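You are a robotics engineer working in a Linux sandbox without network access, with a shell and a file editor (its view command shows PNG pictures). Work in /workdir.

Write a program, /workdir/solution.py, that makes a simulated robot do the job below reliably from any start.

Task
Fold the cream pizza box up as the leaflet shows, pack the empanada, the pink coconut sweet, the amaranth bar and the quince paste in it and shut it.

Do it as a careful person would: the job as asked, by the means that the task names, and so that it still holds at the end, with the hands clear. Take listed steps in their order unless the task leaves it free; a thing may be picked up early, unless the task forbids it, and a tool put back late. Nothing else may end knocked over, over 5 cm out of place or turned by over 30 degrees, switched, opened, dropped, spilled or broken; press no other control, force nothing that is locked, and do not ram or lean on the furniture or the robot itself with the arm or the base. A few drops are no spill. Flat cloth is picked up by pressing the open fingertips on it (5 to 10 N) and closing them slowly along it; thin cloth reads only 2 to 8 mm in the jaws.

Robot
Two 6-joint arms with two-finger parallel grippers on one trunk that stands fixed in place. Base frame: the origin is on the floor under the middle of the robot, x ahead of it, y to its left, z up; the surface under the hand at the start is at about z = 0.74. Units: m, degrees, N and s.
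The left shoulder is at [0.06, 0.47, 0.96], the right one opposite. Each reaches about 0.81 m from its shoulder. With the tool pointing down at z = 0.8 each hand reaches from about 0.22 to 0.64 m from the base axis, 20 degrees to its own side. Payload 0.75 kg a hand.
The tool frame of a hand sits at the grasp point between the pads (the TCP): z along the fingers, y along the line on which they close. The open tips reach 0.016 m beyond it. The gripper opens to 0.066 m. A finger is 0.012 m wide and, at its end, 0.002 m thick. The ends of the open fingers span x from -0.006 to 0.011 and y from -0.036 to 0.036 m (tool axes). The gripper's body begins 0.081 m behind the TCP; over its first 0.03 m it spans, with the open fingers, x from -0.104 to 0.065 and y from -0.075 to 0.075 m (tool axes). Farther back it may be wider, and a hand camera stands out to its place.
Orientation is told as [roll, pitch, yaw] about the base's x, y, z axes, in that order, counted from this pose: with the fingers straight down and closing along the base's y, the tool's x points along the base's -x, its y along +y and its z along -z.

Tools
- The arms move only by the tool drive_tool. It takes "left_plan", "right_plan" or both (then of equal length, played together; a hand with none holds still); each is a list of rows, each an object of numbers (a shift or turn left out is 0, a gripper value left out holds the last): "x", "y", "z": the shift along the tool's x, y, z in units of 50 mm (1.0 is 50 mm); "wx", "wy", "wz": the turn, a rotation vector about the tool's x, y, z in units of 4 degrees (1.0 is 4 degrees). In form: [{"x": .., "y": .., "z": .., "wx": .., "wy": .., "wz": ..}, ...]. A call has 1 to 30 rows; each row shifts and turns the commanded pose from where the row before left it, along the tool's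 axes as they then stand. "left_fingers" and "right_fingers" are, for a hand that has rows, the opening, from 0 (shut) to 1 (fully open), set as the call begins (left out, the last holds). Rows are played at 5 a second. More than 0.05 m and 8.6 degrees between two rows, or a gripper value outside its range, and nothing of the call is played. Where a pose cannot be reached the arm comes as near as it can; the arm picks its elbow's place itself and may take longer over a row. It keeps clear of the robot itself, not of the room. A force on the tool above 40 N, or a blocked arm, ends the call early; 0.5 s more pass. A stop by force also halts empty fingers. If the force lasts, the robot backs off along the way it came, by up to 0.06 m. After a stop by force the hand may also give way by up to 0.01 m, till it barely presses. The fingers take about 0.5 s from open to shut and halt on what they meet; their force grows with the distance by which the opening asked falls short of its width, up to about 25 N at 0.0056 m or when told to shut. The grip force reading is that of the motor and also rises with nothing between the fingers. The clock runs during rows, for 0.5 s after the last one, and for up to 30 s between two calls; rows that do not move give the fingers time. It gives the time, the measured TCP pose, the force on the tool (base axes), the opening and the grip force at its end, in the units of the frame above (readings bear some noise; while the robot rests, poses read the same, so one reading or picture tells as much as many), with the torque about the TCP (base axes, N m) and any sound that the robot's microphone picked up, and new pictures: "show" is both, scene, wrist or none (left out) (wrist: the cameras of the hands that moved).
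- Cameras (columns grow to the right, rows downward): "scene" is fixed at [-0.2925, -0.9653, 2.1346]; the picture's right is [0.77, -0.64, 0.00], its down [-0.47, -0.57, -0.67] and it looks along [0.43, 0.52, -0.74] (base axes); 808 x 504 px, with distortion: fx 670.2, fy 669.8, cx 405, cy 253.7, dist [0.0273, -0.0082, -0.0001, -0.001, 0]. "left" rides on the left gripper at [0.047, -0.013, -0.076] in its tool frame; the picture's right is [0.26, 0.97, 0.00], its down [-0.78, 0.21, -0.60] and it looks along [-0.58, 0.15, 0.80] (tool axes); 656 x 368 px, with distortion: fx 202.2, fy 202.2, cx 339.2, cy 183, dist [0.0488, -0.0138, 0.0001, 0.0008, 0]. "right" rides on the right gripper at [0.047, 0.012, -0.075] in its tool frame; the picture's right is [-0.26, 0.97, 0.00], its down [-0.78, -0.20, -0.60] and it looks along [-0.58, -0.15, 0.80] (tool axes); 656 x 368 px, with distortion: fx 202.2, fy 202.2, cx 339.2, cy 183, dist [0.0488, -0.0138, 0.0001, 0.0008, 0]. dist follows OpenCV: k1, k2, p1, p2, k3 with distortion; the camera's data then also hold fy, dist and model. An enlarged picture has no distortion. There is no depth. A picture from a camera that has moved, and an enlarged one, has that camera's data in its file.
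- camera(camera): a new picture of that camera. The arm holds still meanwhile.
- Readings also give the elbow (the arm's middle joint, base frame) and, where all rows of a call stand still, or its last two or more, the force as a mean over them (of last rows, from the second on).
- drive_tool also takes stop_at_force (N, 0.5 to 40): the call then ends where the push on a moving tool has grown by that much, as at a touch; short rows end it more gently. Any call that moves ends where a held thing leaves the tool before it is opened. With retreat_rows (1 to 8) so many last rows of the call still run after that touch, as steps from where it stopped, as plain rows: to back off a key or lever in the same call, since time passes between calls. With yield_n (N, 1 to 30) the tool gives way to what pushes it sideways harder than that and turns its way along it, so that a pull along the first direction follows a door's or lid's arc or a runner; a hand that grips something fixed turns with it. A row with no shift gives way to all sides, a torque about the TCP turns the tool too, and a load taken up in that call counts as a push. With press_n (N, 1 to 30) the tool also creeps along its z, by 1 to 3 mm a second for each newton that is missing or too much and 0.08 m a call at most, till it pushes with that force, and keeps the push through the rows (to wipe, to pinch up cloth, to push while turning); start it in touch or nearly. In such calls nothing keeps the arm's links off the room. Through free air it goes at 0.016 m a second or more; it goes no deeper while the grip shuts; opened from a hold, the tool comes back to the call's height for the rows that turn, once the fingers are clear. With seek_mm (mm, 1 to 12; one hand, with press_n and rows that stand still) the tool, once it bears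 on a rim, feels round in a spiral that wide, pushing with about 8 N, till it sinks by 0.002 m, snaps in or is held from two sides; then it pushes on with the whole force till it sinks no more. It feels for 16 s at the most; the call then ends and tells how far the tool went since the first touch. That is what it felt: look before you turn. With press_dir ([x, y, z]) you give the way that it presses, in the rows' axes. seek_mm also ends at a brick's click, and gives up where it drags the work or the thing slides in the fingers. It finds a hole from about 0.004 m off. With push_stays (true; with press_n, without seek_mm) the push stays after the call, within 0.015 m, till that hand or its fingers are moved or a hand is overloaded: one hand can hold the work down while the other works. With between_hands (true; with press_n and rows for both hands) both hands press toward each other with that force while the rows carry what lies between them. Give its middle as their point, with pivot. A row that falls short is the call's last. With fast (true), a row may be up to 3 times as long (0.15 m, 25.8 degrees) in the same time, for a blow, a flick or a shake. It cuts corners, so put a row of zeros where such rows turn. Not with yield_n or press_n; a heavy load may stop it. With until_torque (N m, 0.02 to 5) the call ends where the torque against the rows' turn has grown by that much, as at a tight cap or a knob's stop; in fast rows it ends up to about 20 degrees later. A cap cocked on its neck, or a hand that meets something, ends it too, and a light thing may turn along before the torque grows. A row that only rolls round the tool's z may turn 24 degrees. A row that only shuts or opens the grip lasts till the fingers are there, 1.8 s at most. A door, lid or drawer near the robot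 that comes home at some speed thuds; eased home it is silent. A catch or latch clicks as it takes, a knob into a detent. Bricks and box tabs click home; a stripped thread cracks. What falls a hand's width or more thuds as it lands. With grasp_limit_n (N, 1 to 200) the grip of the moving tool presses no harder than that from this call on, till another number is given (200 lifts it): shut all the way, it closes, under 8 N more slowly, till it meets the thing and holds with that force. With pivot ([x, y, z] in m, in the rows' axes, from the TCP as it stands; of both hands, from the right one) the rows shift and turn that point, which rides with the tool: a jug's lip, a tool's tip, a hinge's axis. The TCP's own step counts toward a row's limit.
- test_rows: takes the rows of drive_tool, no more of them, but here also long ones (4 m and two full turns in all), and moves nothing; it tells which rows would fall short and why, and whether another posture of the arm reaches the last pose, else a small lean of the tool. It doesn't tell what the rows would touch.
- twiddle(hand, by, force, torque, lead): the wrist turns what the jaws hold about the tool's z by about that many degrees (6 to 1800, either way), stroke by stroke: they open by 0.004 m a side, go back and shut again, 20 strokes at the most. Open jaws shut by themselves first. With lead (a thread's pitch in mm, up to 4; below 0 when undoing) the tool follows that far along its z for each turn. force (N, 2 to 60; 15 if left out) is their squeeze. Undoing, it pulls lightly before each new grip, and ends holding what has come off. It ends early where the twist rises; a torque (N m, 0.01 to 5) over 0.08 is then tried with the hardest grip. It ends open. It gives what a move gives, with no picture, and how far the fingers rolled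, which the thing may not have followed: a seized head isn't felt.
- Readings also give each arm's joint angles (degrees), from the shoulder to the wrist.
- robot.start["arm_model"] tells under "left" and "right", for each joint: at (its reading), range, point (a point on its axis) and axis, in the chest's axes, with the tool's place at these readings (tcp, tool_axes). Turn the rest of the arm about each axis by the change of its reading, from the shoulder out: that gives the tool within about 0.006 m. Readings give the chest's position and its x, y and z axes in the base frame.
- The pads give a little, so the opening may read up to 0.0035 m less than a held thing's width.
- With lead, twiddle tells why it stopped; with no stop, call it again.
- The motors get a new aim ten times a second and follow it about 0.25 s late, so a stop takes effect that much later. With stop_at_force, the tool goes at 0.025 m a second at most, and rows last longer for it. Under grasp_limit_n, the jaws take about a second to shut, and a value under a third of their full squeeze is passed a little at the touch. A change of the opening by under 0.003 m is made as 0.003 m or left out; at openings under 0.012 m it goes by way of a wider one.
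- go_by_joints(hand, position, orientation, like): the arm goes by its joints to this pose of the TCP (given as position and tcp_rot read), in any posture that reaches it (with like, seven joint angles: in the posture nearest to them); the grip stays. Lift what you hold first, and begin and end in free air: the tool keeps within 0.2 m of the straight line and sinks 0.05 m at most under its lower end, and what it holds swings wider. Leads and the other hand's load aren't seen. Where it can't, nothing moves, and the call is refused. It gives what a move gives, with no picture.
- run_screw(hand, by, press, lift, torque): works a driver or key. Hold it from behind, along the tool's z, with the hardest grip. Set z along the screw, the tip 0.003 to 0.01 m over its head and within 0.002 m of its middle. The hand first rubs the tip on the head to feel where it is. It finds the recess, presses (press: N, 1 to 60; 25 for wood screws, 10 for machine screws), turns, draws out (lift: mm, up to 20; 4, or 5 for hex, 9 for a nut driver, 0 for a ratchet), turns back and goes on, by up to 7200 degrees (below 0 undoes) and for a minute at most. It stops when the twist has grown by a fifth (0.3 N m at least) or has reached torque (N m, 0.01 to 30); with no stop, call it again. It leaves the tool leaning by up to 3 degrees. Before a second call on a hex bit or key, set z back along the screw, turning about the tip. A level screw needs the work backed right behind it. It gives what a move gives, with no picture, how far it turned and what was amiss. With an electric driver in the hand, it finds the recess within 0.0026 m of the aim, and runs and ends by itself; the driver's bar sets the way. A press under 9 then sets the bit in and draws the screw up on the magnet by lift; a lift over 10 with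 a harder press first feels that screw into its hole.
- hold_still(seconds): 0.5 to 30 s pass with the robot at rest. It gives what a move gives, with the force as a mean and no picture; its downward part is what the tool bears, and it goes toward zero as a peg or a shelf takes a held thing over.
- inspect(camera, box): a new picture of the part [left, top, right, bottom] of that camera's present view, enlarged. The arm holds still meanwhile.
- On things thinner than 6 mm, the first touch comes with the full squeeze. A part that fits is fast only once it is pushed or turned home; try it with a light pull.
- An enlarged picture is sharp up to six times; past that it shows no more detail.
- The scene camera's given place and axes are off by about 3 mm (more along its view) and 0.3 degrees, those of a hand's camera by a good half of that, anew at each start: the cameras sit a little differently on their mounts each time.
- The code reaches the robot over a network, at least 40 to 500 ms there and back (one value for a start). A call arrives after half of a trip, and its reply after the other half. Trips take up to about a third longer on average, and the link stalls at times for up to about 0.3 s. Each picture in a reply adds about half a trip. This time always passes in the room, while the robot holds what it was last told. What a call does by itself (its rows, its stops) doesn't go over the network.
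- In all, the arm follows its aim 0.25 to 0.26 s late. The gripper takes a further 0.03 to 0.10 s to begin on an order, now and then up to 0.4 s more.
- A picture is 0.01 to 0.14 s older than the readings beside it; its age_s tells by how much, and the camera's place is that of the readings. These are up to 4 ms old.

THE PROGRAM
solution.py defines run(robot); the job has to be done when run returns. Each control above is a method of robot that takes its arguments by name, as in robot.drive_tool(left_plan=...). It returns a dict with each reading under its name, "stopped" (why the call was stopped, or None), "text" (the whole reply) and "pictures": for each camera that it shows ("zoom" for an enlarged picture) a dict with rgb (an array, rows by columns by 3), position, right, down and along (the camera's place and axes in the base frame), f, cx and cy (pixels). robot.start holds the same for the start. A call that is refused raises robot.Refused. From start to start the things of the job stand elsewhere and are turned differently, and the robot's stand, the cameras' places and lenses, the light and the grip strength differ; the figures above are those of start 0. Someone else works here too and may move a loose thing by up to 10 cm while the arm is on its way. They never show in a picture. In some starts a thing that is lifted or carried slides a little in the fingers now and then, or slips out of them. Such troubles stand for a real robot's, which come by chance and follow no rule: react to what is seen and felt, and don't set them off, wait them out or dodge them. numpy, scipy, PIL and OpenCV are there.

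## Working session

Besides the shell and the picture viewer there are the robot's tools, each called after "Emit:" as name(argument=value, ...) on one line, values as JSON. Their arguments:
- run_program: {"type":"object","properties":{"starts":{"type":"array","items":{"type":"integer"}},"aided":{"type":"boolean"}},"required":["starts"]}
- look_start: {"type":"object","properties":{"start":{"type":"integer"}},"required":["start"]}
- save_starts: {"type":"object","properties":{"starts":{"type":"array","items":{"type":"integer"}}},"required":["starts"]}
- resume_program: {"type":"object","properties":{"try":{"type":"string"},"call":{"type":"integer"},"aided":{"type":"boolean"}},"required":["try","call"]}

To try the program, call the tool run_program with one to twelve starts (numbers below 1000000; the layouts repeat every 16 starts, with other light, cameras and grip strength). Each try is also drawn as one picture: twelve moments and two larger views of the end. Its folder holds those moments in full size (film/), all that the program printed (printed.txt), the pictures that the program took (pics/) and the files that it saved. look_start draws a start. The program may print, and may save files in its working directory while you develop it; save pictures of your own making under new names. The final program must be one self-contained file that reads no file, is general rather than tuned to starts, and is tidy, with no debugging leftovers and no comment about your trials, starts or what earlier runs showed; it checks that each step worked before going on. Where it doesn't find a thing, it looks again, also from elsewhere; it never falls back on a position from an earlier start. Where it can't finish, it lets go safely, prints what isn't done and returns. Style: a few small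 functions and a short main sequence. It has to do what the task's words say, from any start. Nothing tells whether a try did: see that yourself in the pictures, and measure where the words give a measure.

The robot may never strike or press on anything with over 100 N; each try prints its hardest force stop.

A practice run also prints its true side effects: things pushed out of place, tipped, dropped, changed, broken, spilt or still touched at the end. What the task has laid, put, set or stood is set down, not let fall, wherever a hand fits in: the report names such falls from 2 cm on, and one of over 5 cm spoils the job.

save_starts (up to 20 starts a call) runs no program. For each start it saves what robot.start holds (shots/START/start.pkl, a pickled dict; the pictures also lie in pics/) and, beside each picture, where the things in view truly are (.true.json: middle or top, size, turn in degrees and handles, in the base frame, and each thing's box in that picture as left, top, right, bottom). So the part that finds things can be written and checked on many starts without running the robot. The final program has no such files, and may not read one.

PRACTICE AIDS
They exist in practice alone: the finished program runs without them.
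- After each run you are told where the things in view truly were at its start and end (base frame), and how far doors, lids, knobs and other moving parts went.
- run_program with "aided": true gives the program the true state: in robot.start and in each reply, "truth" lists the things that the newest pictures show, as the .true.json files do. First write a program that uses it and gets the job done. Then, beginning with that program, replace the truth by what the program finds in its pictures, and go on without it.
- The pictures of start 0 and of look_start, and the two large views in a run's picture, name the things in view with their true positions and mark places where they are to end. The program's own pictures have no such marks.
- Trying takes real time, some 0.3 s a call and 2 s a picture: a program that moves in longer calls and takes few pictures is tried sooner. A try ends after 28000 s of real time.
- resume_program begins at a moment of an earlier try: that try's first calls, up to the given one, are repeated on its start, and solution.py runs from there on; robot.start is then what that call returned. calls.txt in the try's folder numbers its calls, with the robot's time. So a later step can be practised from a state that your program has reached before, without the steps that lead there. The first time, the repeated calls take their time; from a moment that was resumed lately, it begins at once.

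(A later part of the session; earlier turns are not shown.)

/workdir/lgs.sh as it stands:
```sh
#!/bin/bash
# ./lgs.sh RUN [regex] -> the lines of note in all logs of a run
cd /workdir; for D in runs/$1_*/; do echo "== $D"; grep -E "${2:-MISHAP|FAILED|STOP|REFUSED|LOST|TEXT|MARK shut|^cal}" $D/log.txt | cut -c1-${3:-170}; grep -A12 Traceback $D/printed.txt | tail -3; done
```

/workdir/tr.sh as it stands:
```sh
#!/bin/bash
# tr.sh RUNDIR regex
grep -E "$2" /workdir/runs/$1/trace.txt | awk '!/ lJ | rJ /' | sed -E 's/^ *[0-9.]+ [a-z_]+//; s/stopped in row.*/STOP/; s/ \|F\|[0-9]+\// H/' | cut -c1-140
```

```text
truly, at the start (base frame, m): cream pizza box middle [0.423, 0.105, 0.741], turned -15.0 degrees; empanada middle [0.554, -0.321, 0.759], turned -60.0 degrees; cream pizza box inside top [0.423, 0.107, 0.743], turned -15.0 degrees; pink coconut sweet middle [0.482, -0.37, 0.759], turned -150.0 degrees; amaranth bar middle [0.432, -0.28, 0.758], turned -64.0 degrees; quince paste middle [0.501, -0.233, 0.758], turned -56.0 degrees; sweets board middle [0.492, -0.301, 0.744], turned -150.0 degrees; cream pizza box left front ear middle [0.291, 0.025, 0.741], turned to -0.0 degrees (shut 90.0, open 0.0); cream pizza box front wall middle [0.394, -0.002, 0.741], turned to -0.0 degrees (shut 90.0, open 0.0); cream pizza box wall top middle [0.386, -0.029, 0.741], turned to -0.0 degrees (shut 90.0, open 0.0); cream pizza box inner wall middle [0.379, -0.056, 0.741], turned to 0.0 degrees (shut 90.0, open 0.0); cream pizza box left side middle [0.321, 0.133, 0.741], turned to 0.0 degrees (shut 90.0, open 0.0); cream pizza box right front ear middle [0.496, -0.031, 0.741], turned to -0.0 degrees (shut 90.0, open 0.0); cream pizza box right side middle [0.525, 0.077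, 0.741], turned to 0.0 degrees (shut 90.0, open 0.0); cream pizza box left back ear middle [0.35, 0.24, 0.741], turned to 0.0 degrees (shut 90.0, open 0.0); cream pizza box back wall middle [0.452, 0.212, 0.741], turned to -0.0 degrees (shut 90.0, open 0.0)
truly, at the end (base frame, m): cream pizza box middle [0.384, -0.043, 0.741], turned -1.0 degrees; cream pizza box inside top [0.384, -0.042, 0.743], turned -1.0 degrees; cream pizza box wall top middle [0.382, -0.127, 0.791], turned to 88.6 degrees (shut 90.0, open 0.0); cream pizza box front wall middle [0.382, -0.13, 0.766], turned to 89.4 degrees (shut 90.0, open 0.0); cream pizza box lid flap middle [0.382, -0.119, 0.769], turned to 86.5 degrees (shut 90.0, open 0.0); cream pizza box lid middle [0.384, -0.036, 0.79], turned to 93.2 degrees (shut 90.0, open 0.0); sweets board middle [0.492, -0.301, 0.744], turned -151.0 degrees; cream pizza box left lid wing middle [0.307, -0.037, 0.77], turned to 91.2 degrees (shut 90.0, open 0.0); cream pizza box left side middle [0.302, -0.041, 0.766], turned to 90.0 degrees (shut 90.0, open 0.0); cream pizza box right lid wing middle [0.46, -0.041, 0.77], turned to 92.3 degrees (shut 90.0, open 0.0); cream pizza box right side middle [0.465, -0.045, 0.766], turned to 89.5 degrees (shut 90.0, open 0.0); cream pizza box back wall middle [0.386, 0.044, 0.766], turned to 87.5 degrees (shut 90.0, open 0.0); cream pizza box right back ear middle [0.44, 0.039, 0.766], turned to 89.4 degrees (shut 90.0, open 0.0)
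truly, parts that move: cream pizza box left front ear turns from 90 (shut) to 0 (open) degrees: -0 at the start, -24.1 to 136.5 on the way, 89.6 at the end; cream pizza box front wall turns from 90 (shut) to 0 (open) degrees: -0 at the start, -0.1 to 91.4 on the way, 89.4 at the end; cream pizza box wall top turns from 90 (shut) to 0 (open) degrees: -0 at the start, -0 to 90.4 on the way, 88.6 at the end; cream pizza box inner wall turns from 90 (shut) to 0 (open) degrees: 0 at the start, 0 to 149.3 on the way, 90.5 at the end; cream pizza box left side turns from 90 (shut) to 0 (open) degrees: 0 at the start, 0 to 140.2 on the way, 90 at the end; cream pizza box right front ear turns from 90 (shut) to 0 (open) degrees: -0 at the start, -27.1 to 136.1 on the way, 89.6 at the end; cream pizza box right side turns from 90 (shut) to 0 (open) degrees: 0 at the start, 0 to 140.8 on the way, 89.5 at the end; cream pizza box left back ear turns from 90 (shut) to 0 (open) degrees: 0 at the start, -11.7 to 152.8 on the way, 89.4 at the end

start 95: the program ran to its end; ended at 1527 s after 858 calls; force stops 0; side effects: none; picture: runs/078_start95/film.png
truly, at the start (base frame, m): cream pizza box middle [0.432, 0.029, 0.741], turned 24.0 degrees; empanada middle [0.419, -0.283, 0.759], turned 46.0 degrees; cream pizza box inside top [0.431, 0.03, 0.743], turned 24.0 degrees; pink coconut sweet middle [0.486, -0.339, 0.759], turned -44.0 degrees; amaranth bar middle [0.414, -0.413, 0.758], turned 42.0 degrees; quince paste middle [0.349, -0.359, 0.758], turned 50.0 degrees; cream pizza box left side middle [0.335, -0.015, 0.741], turned to 0.0 degrees (shut 90.0, open 0.0); cream pizza box left back ear middle [0.29, 0.086, 0.741], turned to 0.0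 degrees (shut 90.0, open 0.0); sweets board middle [0.418, -0.349, 0.744], turned -44.0 degrees; cream pizza box left front ear middle [0.382, -0.117, 0.741], turned to -0.0 degrees (shut 90.0, open 0.0); cream pizza box back wall middle [0.386, 0.13, 0.741], turned to -0.0 degrees (shut 90.0, open 0.0); cream pizza box left lid wing middle [0.253, 0.19, 0.741], turned to 0.0 degrees (shut 90.0, open 0.0); cream pizza box front wall middle [0.478, -0.073, 0.741], turned to -0.0 degrees (shut 90.0, open 0.0); cream pizza box wall top middle [0.489, -0.098, 0.741], turned to -0.0 degrees (shut 90.0, open 0.0); cream pizza box lid middle [0.342, 0.227, 0.741], turned to -0.0 degrees (shut 90.0, open 0.0); cream pizza box inner wall middle [0.501, -0.123, 0.741], turned to 0.0 degrees (shut 90.0, open 0.0)
truly, at the end (base frame, m): cream pizza box middle [0.394, -0.045, 0.741], turned 2.0 degrees; cream pizza box inside top [0.394, -0.044, 0.743], turned 2.0 degrees; cream pizza box wall top middle [0.398, -0.129, 0.791], turned to 87.5 degrees (shut 90.0, open 0.0); cream pizza box front wall middle [0.398, -0.132, 0.766], turned to 89.4 degrees (shut 90.0, open 0.0); cream pizza box lid flap middle [0.397, -0.121, 0.771], turned to 87.3 degrees (shut 90.0, open 0.0); sweets board middle [0.418, -0.349, 0.744], turned -44.0 degrees; cream pizza box left lid wing middle [0.318, -0.045, 0.772], turned to 92.1 degrees (shut 90.0, open 0.0); cream pizza box lid middle [0.394, -0.038, 0.791], turned to 92.3 degrees (shut 90.0, open 0.0); cream pizza box left side middle [0.312, -0.049, 0.766], turned to 89.4 degrees (shut 90.0, open 0.0); cream pizza box right lid wing middle [0.469, -0.038, 0.772], turned to 95.7 degrees (shut 90.0, open 0.0); cream pizza box right side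 middle [0.476, -0.042, 0.766], turned to 89.4 degrees (shut 90.0, open 0.0); cream pizza box left back ear middle [0.336, 0.036, 0.766], turned to 89.4 degrees (shut 90.0, open 0.0); cream pizza box back wall middle [0.39, 0.042, 0.766], turned to 87.4 degrees (shut 90.0, open 0.0); cream pizza box right back ear middle [0.445, 0.04, 0.766], turned to 89.4 degrees (shut 90.0, open 0.0)
truly, parts that move: cream pizza box left side turns from 90 (shut) to 0 (open) degrees: 0 at the start, 0 to 140.3 on the way, 89.4 at the end; cream pizza box left back ear turns from 90 (shut) to 0 (open) degrees: 0 at the start, -12 to 153 on the way, 89.4 at the end; cream pizza box left front ear turns from 90 (shut) to 0 (open) degrees: -0 at the start, -25.3 to 136.4 on the way, 89.6 at the end; cream pizza box back wall turns from 90 (shut) to 0 (open) degrees: -0 at the start, -0.1 to 90.5 on the way, 87.4 at the end; cream pizza box left lid wing turns from 90 (shut) to 0 (open) degrees: 0 at the start, 0 to 155.5 on the way, 92.1 at the end; cream pizza box front wall turns from 90 (shut) to 0 (open) degrees: -0 at the start, -0.1 to 90.6 on the way, 89.4 at the end; cream pizza box wall top turns from 90 (shut) to 0 (open) degrees: -0 at the start, -1 to 89.3 on the way, 87.5 at the end; cream pizza box lid turns from 90 (shut) to 0 (open) degrees: -0 at the start, -0.7 to 92.3 on the way, 92.3 at the end

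start 96: the program ran to its end; ended at 1756 s after 937 calls; force stops 0; side effects: none; picture: runs/078_start96/film.png
truly, at the start (base frame, m): cream pizza box middle [0.457, 0.025, 0.741], turned -22.0 degrees; empanada middle [0.49, -0.38, 0.759], turned -95.0 degrees; cream pizza box inside top [0.458, 0.026, 0.743], turned -22.0 degrees; pink coconut sweet middle [0.404, -0.38, 0.759], turned 175.0 degrees; amaranth bar middle [0.413, -0.277, 0.758], turned -99.0 degrees; quince paste middle [0.497, -0.278, 0.758], turned -91.0 degrees; cream pizza box left front ear middle [0.317, -0.039, 0.741], turned to -0.0 degrees (shut 90.0, open 0.0); cream pizza box left side middle [0.359, 0.065, 0.741], turned to 0.0 degrees (shut 90.0, open 0.0); cream pizza box front wall middle [0.415, -0.078, 0.741], turned to -0.0 degrees (shut 90.0, open 0.0); cream pizza box wall top middle [0.404, -0.104, 0.741], turned to -0.0 degrees (shut 90.0, open 0.0); cream pizza box inner wall middle [0.394, -0.129, 0.741], turned to 0.0 degrees (shut 90.0, open 0.0); sweets board middle [0.45, -0.329, 0.744], turned 175.0 degrees; cream pizza box left back ear middle [0.402, 0.167, 0.741], turned to 0.0 degrees (shut 90.0, open 0.0); cream pizza box right front ear middle [0.513, -0.12, 0.741], turned to -0.0 degrees (shut 90.0, open 0.0); cream pizza box back wall middle [0.5, 0.128, 0.741], turned to -0.0 degrees (shut 90.0, open 0.0); cream pizza box right side middle [0.556, -0.016, 0.741], turned to 0.0 degrees (shut 90.0, open 0.0)
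truly, at the end (base frame, m): cream pizza box middle [0.403, -0.04, 0.741], turned 2.0 degrees; empanada middle [0.368, -0.003, 0.753], turned -88.0 degrees; cream pizza box inside top [0.403, -0.038, 0.743], turned 2.0 degrees; pink coconut sweet middle [0.404, -0.379, 0.759], turned 175.0 degrees; amaranth bar middle [0.431, -0.001, 0.752], turned -88.0 degrees; quince paste middle [0.498, -0.277, 0.758], turned -91.0 degrees; cream pizza box left side middle [0.321, -0.042, 0.766], turned to 89.4 degrees (shut 90.0, open 0.0); cream pizza box wall top middle [0.405, -0.123, 0.791], turned to 88.0 degrees (shut 90.0, open 0.0); cream pizza box left front ear middle [0.353, -0.125, 0.766], turned to 89.6 degrees (shut 90.0, open 0.0); cream pizza box inner wall middle [0.405, -0.12, 0.767], turned to 91.1 degrees (shut 90.0, open 0.0); cream pizza box left back ear middle [0.346, 0.042, 0.766], turned to 88.7 degrees (shut 90.0, open 0.0); cream pizza box front wall middle [0.405, -0.127, 0.766], turned to 89.4 degrees (shut 90.0, open 0.0); cream pizza box right side middle [0.484, -0.037, 0.766], turned to 89.2 degrees (shut 90.0, open 0.0); cream pizza box back wall middle [0.399, 0.065, 0.758], turned to 42.5 degrees (shut 90.0, open 0.0); cream pizza box right front ear middle [0.458, -0.122, 0.766], turned to 89.6 degrees (shut 90.0, open 0.0); cream pizza box right back ear middle [0.454, 0.046, 0.766], turned to 88.9 degrees (shut 90.0, open 0.0)
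truly, parts that move: cream pizza box left front ear turns from 90 (shut) to 0 (open) degrees: -0 at the start, -26.9 to 137.8 on the way, 89.6 at the end; cream pizza box left side turns from 90 (shut) to 0 (open) degrees: 0 at the start, 0 to 140 on the way, 89.4 at the end; cream pizza box front wall turns from 90 (shut) to 0 (open) degrees: -0 at the start, -0.1 to 90.6 on the way, 89.4 at the end; cream pizza box wall top turns from 90 (shut) to 0 (open) degrees: -0 at the start, -0 to 89.8 on the way, 88 at the end; cream pizza box inner wall turns from 90 (shut) to 0 (open) degrees: 0 at the start, 0 to 149.6 on the way, 91.1 at the end; cream pizza box left back ear turns from 90 (shut) to 0 (open) degrees: 0 at the start, -11.4 to 151 on the way, 88.7 at the end; cream pizza box right front ear turns from 90 (shut) to 0 (open) degrees: -0 at the start, -24.9 to 135.9 on the way, 89.6 at the end; cream pizza box back wall turns from 90 (shut) to 0 (open) degrees: -0 at the start, -0.1 to 90.5 on the way, 42.5 at the end
pack: the right hand cannot reach there
pack: the pink coconut sweet cannot be found

start 98: the program ran to its end; ended at 1501 s after 846 calls; force stops 1, the hardest at 40 N; side effects: none; picture: runs/078_start98/film.png
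truly, at the start (base frame, m): cream pizza box middle [0.419, 0.199, 0.741], turned -2.0 degrees; empanada middle [0.506, -0.229, 0.759], turned 39.0 degrees; cream pizza box inside top [0.419, 0.2, 0.743], turned -2.0 degrees; pink coconut sweet middle [0.566, -0.292, 0.759], turned -51.0 degrees; amaranth bar middle [0.486, -0.357, 0.758], turned 35.0 degrees; quince paste middle [0.428, -0.296, 0.758], turned 43.0 degrees; cream pizza box inner wall middle [0.413, 0.032, 0.741], turned to 0.0 degrees (shut 90.0, open 0.0); cream pizza box wall top middle [0.414, 0.06, 0.741], turned to -0.0 degrees (shut 90.0, open 0.0); cream pizza box left front ear middle [0.309, 0.09, 0.741], turned to -0.0 degrees (shut 90.0, open 0.0); cream pizza box front wall middle [0.415, 0.088, 0.741], turned to -0.0 degrees (shut 90.0, open 0.0); cream pizza box right front ear middle [0.521, 0.083, 0.741], turned to -0.0 degrees (shut 90.0, open 0.0); cream pizza box left side middle [0.313, 0.203, 0.741], turned to 0.0 degrees (shut 90.0, open 0.0); sweets board middle [0.497, -0.294, 0.744], turned -51.0 degrees; cream pizza box right side middle [0.525, 0.195, 0.741], turned to 0.0 degrees (shut 90.0, open 0.0); cream pizza box left back ear middle [0.317, 0.313, 0.741], turned to 0.0 degrees (shut 90.0, open 0.0); cream pizza box back wall middle [0.423, 0.31, 0.741], turned to -0.0 degrees (shut 90.0, open 0.0)
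truly, at the end (base frame, m): cream pizza box inside top [0.402, -0.037, 0.743], turned 0.0 degrees; cream pizza box wall top middle [0.402, -0.123, 0.791], turned to 90.6 degrees (shut 90.0, open 0.0); cream pizza box front wall middle [0.402, -0.126, 0.766], turned to 89.4 degrees (shut 90.0, open 0.0); cream pizza box lid flap middle [0.402, -0.114, 0.768], turned to 86.3 degrees (shut 90.0, open 0.0); sweets board middle [0.498, -0.293, 0.744], turned -51.0 degrees; cream pizza box lid middle [0.402, -0.032, 0.789], turned to 93.4 degrees (shut 90.0, open 0.0); cream pizza box left lid wing middle [0.325, -0.035, 0.77], turned to 91.1 degrees (shut 90.0, open 0.0); cream pizza box left side middle [0.321, -0.039, 0.766], turned to 91.4 degrees (shut 90.0, open 0.0); cream pizza box right lid wing middle [0.478, -0.035, 0.77], turned to 92.3 degrees (shut 90.0, open 0.0); cream pizza box right side middle [0.483, -0.039, 0.766], turned to 91.4 degrees (shut 90.0, open 0.0); cream pizza box back wall middle [0.402, 0.049, 0.766], turned to 87.5 degrees (shut 90.0, open 0.0)
truly, parts that move: cream pizza box inner wall turns from 90 (shut) to 0 (open) degrees: 0 at the start, 0 to 146.5 on the way, 88.6 at the end; cream pizza box wall top turns from 90 (shut) to 0 (open) degrees: -0 at the start, -8.5 to 92.4 on the way, 90.6 at the end; cream pizza box left front ear turns from 90 (shut) to 0 (open) degrees: -0 at the start, -24.6 to 136 on the way, 89.6 at the end; cream pizza box front wall turns from 90 (shut) to 0 (open) degrees: -0 at the start, -0.1 to 90.7 on the way, 89.4 at the end; cream pizza box right front ear turns from 90 (shut) to 0 (open) degrees: -0 at the start, -27.7 to 135.6 on the way, 89.6 at the end; cream pizza box left side turns from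 90 (shut) to 0 (open) degrees: 0 at the start, 0 to 142.1 on the way, 91.4 at the end; cream pizza box right side turns from 90 (shut) to 0 (open) degrees: 0 at the start, 0 to 140.2 on the way, 91.4 at the end; cream pizza box left back ear turns from 90 (shut) to 0 (open) degrees: 0 at the start, -16.8 to 153.3 on the way, 89.5 at the end
fold_sides: the left hand was stopped
```

```bash
cd /workdir; ./lgs.sh 078 'MISHAP|FAILED|STOP|REFUSED|BLOCKED|LOST' 230; grep -A40 "MARK pack" runs/078_start90/log.txt | cut -c1-200; ./tr.sh 078_start90 'swing_lid|tuck_lid|raise_lid|hold:' | tail -32
```

```text
== runs/078_start86/
  STOP roll_front stopped in row 3 (right hand): the held thing left the tool; the comma
  STOP roll_front stopped (right hand): the held thing left the tool; the commanded pose
== runs/078_start87/
== runs/078_start88/
  STOP roll_front stopped in row 4 (right hand): the held thing left the tool; the comma
  STOP roll_front stopped in row 4 (right hand): the held thing left the tool; the comma
  STOP roll_front stopped in row 2 (right hand): the held thing left the tool; the comma
  STOP roll_front stopped (right hand): the held thing left the tool; the commanded pose
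  STOP crimp:WR stopped in row 3 (left hand): the held thing left the tool; the comman
== runs/078_start89/
  STOP roll_front stopped in row 2 (right hand): the held thing left the tool; the comma
  STOP roll_front stopped in row 2 (right hand): the held thing left the tool; the comma
55 press_front FW90 WT60 IW120 SL88 FL90 SR88 FR90 | LOST 0.29 [0 0 0]
56 press_front  | LOST 0.32 [0 0 0]
103 put  | LOST 0.34 [ 0 -1  0] WR+13
123 missing  | LOST 0.34 [ 0 -1  1] WR+18
== runs/078_start90/
  STOP swing_lid stopped in row 16 (left hand): the force on the tool passed its limit 
MISHAP the left hand was stopped play:259<move:250<swing_lid:1150<shut:1514 FW90 WT87 IW92 BW60 LID63 LF62 SL90 FL90 BL90 WL93 SR90 FR90 BR92 WR94
  STOP swing_lid stopped in row 17 (left hand): the force on the tool passed its limit 
MISHAP the left hand was stopped play:259<move:250<swing_lid:1150<shut:1514 FW90 WT87 IW92 BW60 LID63 LF62 SL90 FL90 BL90 WL92 SR90 FR90 BR89 WR94
  STOP swing_lid stopped in row 20 (left hand): the force on the tool passed its limit 
MISHAP the left hand was stopped play:259<move:250<swing_lid:1150<shut:1514 FW90 WT86 IW93 BW60 LID63 LF62 SL89 FL90 BL90 WL90 SR90 FR90 BR89 WR94
FAILED shut
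== runs/078_start91/
MISHAP the inner wall does not come down roll_front:1045<fold_front:1458 FW86 IW131 SL90 FL89 BL62 SR90 FR89 BR64
  STOP pinch_ear:righ stopped in row 3 (left hand): the held thing left the tool; the comman
124 put  | LOST 0.32 [-1 -2  0]
130 put  | LOST 0.31 [-1 -1  0]
142 put  | LOST 0.34 [-1 -1  0]
== runs/078_start92/
  STOP roll_front stopped in row 2 (right hand): the held thing left the tool; the comma
60 press_front FW90 WT60 IW120 SL88 FL90 SR88 FR90 | LOST 0.34 [-1  0  0]
107 put  | LOST 0.34 [-1  0  0]
== runs/078_start93/
  STOP crimp:IW stopped in row 5 (right hand): the force on the tool passed its limit 
MISHAP the right hand was stopped play:259<move:250<crimp:898<bend:1404<fold_front_ears:1444 IW4 SL79 FL-10 BL65 SR76 FR-12 BR66
  STOP put stopped in row 14 (right hand): the held thing left the tool; the comm
== runs/078_start94/
== runs/078_start95/
  STOP roll_front stopped in row 3 (right hand): the held thing left the tool; the comma
== runs/078_start96/
  STOP roll_front stopped in row 4 (right hand): the held thing left the tool; the comma
MISHAP the right hand cannot reach there joints:163<travel:275<hover:1273<pack_one:1381<pack:1506 FW89 WT88 IW91 BW42 LID6 LF61 SL89 FL90 BL89 WL94 SR89 FR90 BR89 WR96
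MISHAP the pink coconut sweet cannot be found pack_one:1383<pack:1506 FW89 WT88 IW91 BW42 LID6 LF61 SL89 FL90 BL89 WL94 SR89 FR90 BR89 WR96
MISHAP the pink coconut sweet cannot be found pack_one:1383<pack:1506 FW89 WT88 IW91 BW42 LID6 LF61 SL89 FL90 BL89 WL94 SR89 FR90 BR89 WR96
FAILED pack
== runs/078_start98/
  STOP crimp:SL stopped in row 2 (left hand): the force on the tool passed its limit a
MISHAP the left hand was stopped play:259<move:250<crimp:904<bend:1404<fold_sides:1429 SL11 SR12
36 crimp:IW IW22 | LOST 0.20 [0 0 0]
39 crimp:IW IW31 | LOST 0.20 [0 1 0] IW-10
MARK pack 1329.3 [388. -46.] 0 FW89 WT87 IW92 BW43 LID8 LF62 SL90 FL90 BL90 WL93 SR90 FR90 BR89 WR94 19:32
FOODS empa [-32  37   3] y-89 t0; amar [30 34  3] y-90 t0; pink [-29 -32   3] y152 t0; quin [ 30 -34   3] y-90 t0;
122 hold  | OFF [ 1 -4  1] BW+6
123 raise_lid  | OFF [ 0 -8  0]
  STOP swing_lid stopped in row 16 (left hand): the force on the tool passed its limit 
MISHAP the left hand was stopped play:259<move:250<swing_lid:1150<shut:1514 FW90 WT87 IW92 BW60 LID63 LF62 SL90 FL90 BL90 WL93 SR90 FR90 BR92 WR94
124 find:LID BW28 LID38 BR89 moved [16  1 -6]
126 raise_lid  | OFF [ 1 -6  0]
  STOP swing_lid stopped in row 17 (left hand): the force on the tool passed its limit 
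MISHAP the left hand was stopped play:259<move:250<swing_lid:1150<shut:1514 FW90 WT87 IW92 BW60 LID63 LF62 SL90 FL90 BL90 WL92 SR90 FR90 BR89 WR94
127 find:LID BW28 LID38 moved [17  4 -8]
129 raise_lid  | OFF [ 0 -6  0]
  STOP swing_lid stopped in row 20 (left hand): the force on the tool passed its limit 
MISHAP the left hand was stopped play:259<move:250<swing_lid:1150<shut:1514 FW90 WT86 IW93 BW60 LID63 LF62 SL89 FL90 BL90 WL90 SR90 FR90 BR89 WR94
FAILED shut
:732 r1 +[1,-36,103.8] -[67,-36,103.5] w66.0 g0 F[1,-0,-6] H1  
:732 r30 +[27,-70,111.3] -[-31,-83,103.8] w60.0 g0 F[11,7,-5] H1  
:732 r4 +[29,-84,107.6] -[-31,-84,107.8] w60.0 g0 F[10,6,-4] H1  
:736 r2 +[30,-87,64.2] -[-30,-88,64.1] w60.0 g0 F[2,2,4] H1  
:805 r4 +[30,-88,52.3] -[-30,-88,52.4] w60.0 g0 F[-1,-2,5] H1  
:806 r1 +[30,-88,50.9] -[-30,-89,50.7] w60.1 g1 F[-0,1,8] H1  
:732 l30 +[14,255,202.0] -[14,255,202.0] w0.0 g25 F[-8,4,0] H11  
:732 l2 +[17,252,199.6] -[17,252,199.6] w0.0 g24 F[-10,5,-0] H10  
:736 l1 +[23,249,177.4] -[23,249,177.4] w0.0 g24 F[-3,3,3] H10 WT87 
:1130 l7 +[23,192,160.0] -[23,192,160.0] w0.0 g24 F[-8,8,5] H11 LID62 
:1131 l16 +[19,86,156.4] -[19,86,156.4] w0.0 g24 F[-9,9,-0] H11 LID59 
:1150 l21 +[20,54,136.7] -[20,54,136.7] w0.0 g0 F[10,-8,1] H3 BW60 LID63 BR94 box408,-53,-8 STOP
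:732 r30 +[28,-83,119.3] -[-31,-88,115.6] w60.0 g0 F[-8,-6,3] H5  
:732 r2 +[31,-83,111.0] -[-29,-83,110.6] w60.0 g0 F[-6,-6,4] H5  
:736 r2 +[30,-86,64.1] -[-30,-85,64.0] w60.0 g0 F[-1,0,3] H4  
:805 r4 +[30,-86,53.5] -[-30,-86,53.4] w60.0 g0 F[1,1,4] H5  
:806 r1 +[29,-88,51.8] -[-30,-88,51.9] w59.9 g0 F[1,1,9] H4  
:732 l20 +[21,260,200.0] -[21,260,200.0] w0.0 g25 F[-4,1,1] H12  
:736 l2 +[20,259,168.2] -[20,259,168.2] w0.0 g25 F[2,0,4] H12  
:1130 l7 +[21,198,149.3] -[21,198,149.3] w0.0 g25 F[-9,6,3] H11  
:1131 l17 +[20,88,158.5] -[20,88,158.5] w0.0 g25 F[-12,9,-1] H11 BW51 LID55 
:1150 l21 +[22,54,137.0] -[22,54,137.0] w0.0 g0 F[9,-8,1] H5 BW60 LID63 box426,-57,-16 STOP
:732 r30 +[27,-83,117.9] -[-32,-88,114.1] w60.0 g0 F[-7,-7,3] H5  
:732 r2 +[29,-82,109.6] -[-31,-82,109.5] w60.0 g0 F[-8,-6,4] H5  
:736 r2 +[28,-85,63.6] -[-32,-85,63.5] w60.0 g0 F[1,2,4] H5  
:805 r4 +[29,-86,53.2] -[-31,-86,53.0] w60.1 g0 F[1,0,5] H4  
:806 r1 +[29,-87,52.3] -[-31,-87,52.6] w60.0 g0 F[0,0,5] H4  
:732 l20 +[20,262,199.2] -[20,262,199.2] w0.0 g24 F[-15,4,-2] H12  
:736 l2 +[19,260,169.1] -[19,260,169.1] w0.0 g24 F[3,-0,4] H12  
:1130 l7 +[19,199,149.8] -[19,199,149.8] w0.0 g24 F[-12,6,2] H12  
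:1131 l17 +[22,89,157.6] -[22,89,157.6] w0.0 g24 F[-7,7,0] H13 BW51 LID55 
:1150 l21 +[23,54,137.1] -[23,54,137.1] w0.0 g0 F[10,-9,0] H4 WT86 BW60 LID63 WL90 box442,-62,-24 STOP
```

```bash
cd /workdir && grep -A60 "MARK open_lid" runs/078_start96/log.txt | cut -c1-200
```

```text
MARK open_lid 1259.9 [403. -40.] 2 FW89 WT88 IW91 BW42 LID6 LF61 SL89 FL90 BL89 WL94 SR89 FR90 BR89 WR96 18:18
96 hover empa 0.53 [-2 -7  0 -1] [  77 -343    9] -95
  width 35.0 z 15.4
101 packed empa 0.86 [ 2  0  0 -4] [-33  38   3] -88
102 hover amar 0.29 [112  85   0 -73] [   3 -238    9] -99
103 hover amar 0.27 [74 58  0  3] [   3 -237    9] -99
104 hover amar 0.25 [64 34  0 59] [   3 -238    9] -99
105 hover amar 0.32 [54  8  0 83] [   3 -238    9] -99
106 hover amar 0.29 [ 43  61   0 -85] [   3 -238    9] -99
107 hover amar 0.10 None [   3 -238    9] -99
108 hover amar 0.10 None [   3 -238    9] -99
109 hover amar 0.18 None [   3 -238    9] -99
110 hover amar 0.06 None [   3 -238    9] -99
111 hover amar 0.19 None [   3 -238    9] -99
112 hover amar 0.06 None [   3 -238    9] -99
113 hover amar 0.29 [112  87   0 -73] [   3 -238    9] -99
114 hover amar 0.16 None [   3 -237    9] -99
115 hover amar 0.38 [-344  132    0  -77] [   3 -238    9] -99
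MISHAP the right hand cannot reach there joints:163<travel:275<hover:1273<pack_one:1381<pack:1506 FW89 WT88 IW91 BW42 LID6 LF61 SL89 FL90 BL89 WL94 SR89 FR90 BR89 WR96
118 hover amar 0.28 [112  85   0 -73] [   2 -237    9] -99
119 hover amar 0.26 [108  76   0  83] [   2 -237    9] -99
  width 0.0 z 15.4
120 put  | OFF [-1 -3  0]
121 hover amar 0.30 [112  85   0 -73] [   2 -237    9] -99
122 hover amar 0.27 [72 60  0  3] [   2 -237    9] -99
123 hover amar 0.19 None [   2 -237    9] -99
124 hover amar 0.48 [ 43  61   0 -85] [   2 -237    9] -99
125 hover amar 0.28 [ 49  48   0 -77] [   2 -237    9] -99
  width 0.0 z 15.4
126 put  | OFF [-1 -3  0]
127 hover amar 0.29 [112  85   0 -73] [   2 -237    9] -99
128 hover amar 0.26 [ 58  68   0 -89] [   2 -237    9] -99
129 hover amar 0.15 [60 58  0 71] [   2 -237    9] -99
  width 0.0 z 14.5
  width 35.0 z 14.5
136 packed amar 0.65 [ 1 -2  0  0] [30 38  3] -88
137 hover pink 0.30 None [ -10 -339    9] 175
138 hover pink 0.10 None [ -10 -339    9] 175
139 hover pink 0.00 None [  -9 -339    9] 175
140 hover pink 0.21 None [ -10 -339    9] 175
141 hover pink 0.00 None [  -9 -339    9] 175
142 hover pink 0.00 None [  -9 -339    9] 175
143 hover pink 0.00 None [  -9 -339    9] 175
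145 hover pink 0.22 None [ -10 -339    9] 175
146 hover pink 0.18 None [ -10 -339    9] 175
147 hover pink 0.00 None [  -9 -339    9] 175
148 hover pink 0.22 None [ -10 -339    9] 175
149 hover pink 0.00 None [  -9 -339    9] 175
150 hover pink 0.00 None [  -9 -339    9] 175
151 hover pink 0.00 None [  -9 -339    9] 175
MISHAP the pink coconut sweet cannot be found pack_one:1383<pack:1506 FW89 WT88 IW91 BW42 LID6 LF61 SL89 FL90 BL89 WL94 SR89 FR90 BR89 WR96
154 hover pink 0.26 None [ -10 -339    9] 175
155 hover pink 0.21 None [ -10 -339    9] 175
156 hover pink 0.01 None [  -9 -339    9] 175
157 hover pink 0.37 None [ -10 -339    9] 175
158 hover pink 0.00 None [  -9 -339    9] 175
159 hover pink 0.00 None [  -9 -339    9] 175
160 hover pink 0.01 None [  -9 -339    9] 175
161 hover pink 0.47 None [ -10 -339    9] 175
162 hover pink 0.08 None [ -10 -339    9] 175
163 hover pink 0.00 None [  -9 -339    9] 175
```

```bash
cd /workdir && ls runs/078_start90/pics | tail -22; cat tmp/sv2.py tmp/fl.py; grep "^cal" runs/078_start96/log.txt runs/078_start90/log.txt; ./tr.sh 078_start89 'swing_lid|tuck_lid|raise_lid|hold:' | tail -32 | head -16;  grep -E "swing_lid" runs/078_start90/trace.txt | cut -c1-400; grep -n "force on the tool passed" -B1 -A3 runs/078_start90/calls.txt | head -20
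```

```text
872_right.json
872_right.png
877_zoom.json
877_zoom.png
878_scene.json
878_scene.png
890_left.json
890_left.png
891_right.json
891_right.png
894_right.json
894_right.png
895_left.json
895_left.png
900_left.json
900_left.png
901_right.json
901_right.png
906_zoom.json
906_zoom.png
907_scene.json
907_scene.png
"""sv2.py RUN:n[:view] ... raw views from several runs"""
exec(open('/workdir/vt.py').read())
ims=[]
for a in sys.argv[1:]:
    r,n,*k=a.split(':'); d=pickle.load(open(glob.glob('/workdir/runs/%s*/data/%03d_*.pkl'%(r,int(n)))[0],'rb'))
    v=d['views'][int(k[0]) if k else 0]; im=v[0][0]['rgb'][...,::-1].copy(); cv2.putText(im,a+' '+d['tag']+' '+v[1]+' %s'%v[0][1].round(2),(4,16),0,.5,(0,255,255),1); ims.append(im)
sheet(ims,2)
"""fl.py RUN:n ... raw view + likeness map with true (green) and found (red) outlines"""
exec(open('/workdir/vt.py').read()); exec(open('/workdir/src/7_food.py').read())
ims=[]
for a in sys.argv[1:]:
    r,n=a.split(':'); d=pickle.load(open(glob.glob('/workdir/runs/%s*/data/%03d_food.pkl'%(r,int(n)))[0],'rb'))
    v=View(*d['views'][-1][0]); food=[x for x in FOODS if x.name==d['food']][0]; t=d['truth'][food.name]
    R=d['G']@pose([1000*t['centre'][0],1000*t['centre'][1],1000*t['foot_top_z'][0]],turn(Z,t['yaw']))
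    im=v.rgb.clip(0,255).astype(np.uint8)[...,::-1].copy(); s,T=spot(v,food,d['near'],min(d['reach'],120))
    steps=np.arange(-92,92,2.); L=likeness(v,food,np.stack([*np.meshgrid(steps,steps),np.full((92,92),14)],-1)+d['near'])
    L=cv2.cvtColor(cv2.resize((L*255).astype(np.uint8),None,fx=4,fy=4),cv2.COLOR_GRAY2BGR)
    for P,c in ((R,(0,255,0)),(T,(0,0,255))):
        W=apply(P,np.insert(food.top,2,14,axis=1)); cv2.polylines(im,[v.project(W).astype(np.int32)],True,c,1); cv2.polylines(L,[((W-d['near'])[:,:2]*2+186).astype(np.int32)],True,c,1)
    cv2.putText(im,a+' %s %.2f'%(d['tag'],s),(4,16),0,.5,(0,255,255),1); ims.append(np.hstack([im[:,120:560],L]))
sheet(ims,2)
runs/078_start96/log.txt:cal left [-0.2 -0.4 -0.4  2.7  1.8  0.6] [-0.6  0.6 -2.1 -0.1  0.1  0.1] [-4.7 -8.2 -0.6]
runs/078_start96/log.txt:cal left [-0.2 -0.2 -0.4  2.7  1.9  0.6] [-0.5  0.9 -2.3 -0.   0.1  0.1] [-6.5 -4.8 -0.5]
runs/078_start96/log.txt:cal right [-0.3  0.5 -0.7 -0.7  0.5 -1. ] [ 0.2 -0.5  0.6 -0.1 -0.  -0. ] [-7.  -4.5 -0.6]
runs/078_start90/log.txt:cal left [-0.4 -0.1  0.   2.5 -0.8  4.2] [ 0.3 -1.  -0.1 -0.1  0.   0. ] [ 4.2 -2.9 -0.4]
runs/078_start90/log.txt:cal left [-0.7 -0.   0.1  2.5 -0.9  4.2] [ 0.3 -1.  -0.2 -0.   0.   0. ] [ 3.4 -1.3 -0.1]
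runs/078_start90/log.txt:cal right [-1.3  0.4 -0.3  3.7  0.4 -1.6] [-0.7  1.3 -0.6 -0.4  0.1  0. ] [ 3.4 -1.3 -0.2]
:732 r4 +[30,-82,109.5] -[-30,-83,109.3] w60.1 g0 F[11,7,-4] H1  
:736 r2 +[30,-87,66.7] -[-30,-88,66.7] w60.1 g0 F[3,1,5] H2  
:805 r4 +[30,-88,52.7] -[-31,-89,53.2] w60.1 g0 F[-2,-2,4] H1  
:806 r1 +[29,-89,51.2] -[-30,-90,51.0] w59.7 g0 F[-2,-2,15] H2  
:732 l30 +[13,281,201.0] -[13,281,201.0] w0.0 g23 F[-10,2,-1] H12  
:732 l2 +[17,278,199.1] -[17,278,199.1] w0.0 g24 F[-11,1,-1] H13  
:736 l2 +[19,279,156.1] -[19,279,156.1] w0.0 g23 F[3,-1,4] H12  
:1130 l7 +[20,220,135.6] -[20,220,135.6] w0.0 g24 F[-9,5,2] H12  
:1131 l20 +[20,94,154.8] -[20,94,154.8] w0.0 g24 F[-12,10,0] H12 LID12 
:1150 l21 +[22,21,86.4] -[22,21,86.4] w0.0 g24 F[-10,11,4] H12 LID62 
:1151 r4 +[30,-168,74.3] -[-31,-169,74.3] w60.1 g0 F[10,5,-7] H16 LID64 
:1152 l2 +[21,17,78.2] -[21,17,78.2] w0.0 g24 F[-10,12,3] H12 LID70 
:732 r4 +[29,-168,167.7] -[-31,-170,167.3] w60.1 g0 F[-1,1,-8] H15  
:732 r20 +[0,-28,181.3] -[-0,-85,149.5] w66.0 g0 F[-9,-8,-0] H11  
:736 r3 +[-1,-27,115.5] -[-1,-85,84.2] w66.0 g0 F[3,1,6] H8 LID74 
:1171 r4 +[-1,-36,93.3] -[-1,-98,72.8] w66.0 g0 F[-11,-9,1] H8 LID72 
1363.9 swing_lid:1150 l21 +[20,54,136.7] -[20,54,136.7] w0.0 g0 F[10,-8,1] |F|13/3 BW60 LID63 BR94 box408,-53,-8 stopped in row 16 (left hand): the force
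1427.3 swing_lid:1150 l21 +[22,54,137.0] -[22,54,137.0] w0.0 g0 F[9,-8,1] |F|12/5 BW60 LID63 box426,-57,-16 stopped in row 17 (left hand): the force
1491.2 swing_lid:1150 l21 +[23,54,137.1] -[23,54,137.1] w0.0 g0 F[10,-9,0] |F|14/4 WT86 BW60 LID63 WL90 box442,-62,-24 stopped in row 20 (left hand): the force
```

```bash
cd /workdir && ls runs/078_start90/pics | grep -E "zoom|scene" | grep png | tail -8; python3 - <<'E'
import cv2,glob,numpy as np
z=sorted(glob.glob('/workdir/runs/078_start90/pics/*_zoom.png'))
ims=[cv2.resize(cv2.imread(f),(800,500)) for f in z[:2]]
cv2.imwrite('/workdir/tmp/b.png',np.hstack(ims))
E
python3 tmp/sv2.py 078_start96:96 078_start96:102 078_start96:137 078_start96:140 078_start96:161 078_start90:121
```

```text
695_scene.png
830_scene.png
848_zoom.png
849_scene.png
877_zoom.png
878_scene.png
906_zoom.png
907_scene.png
```

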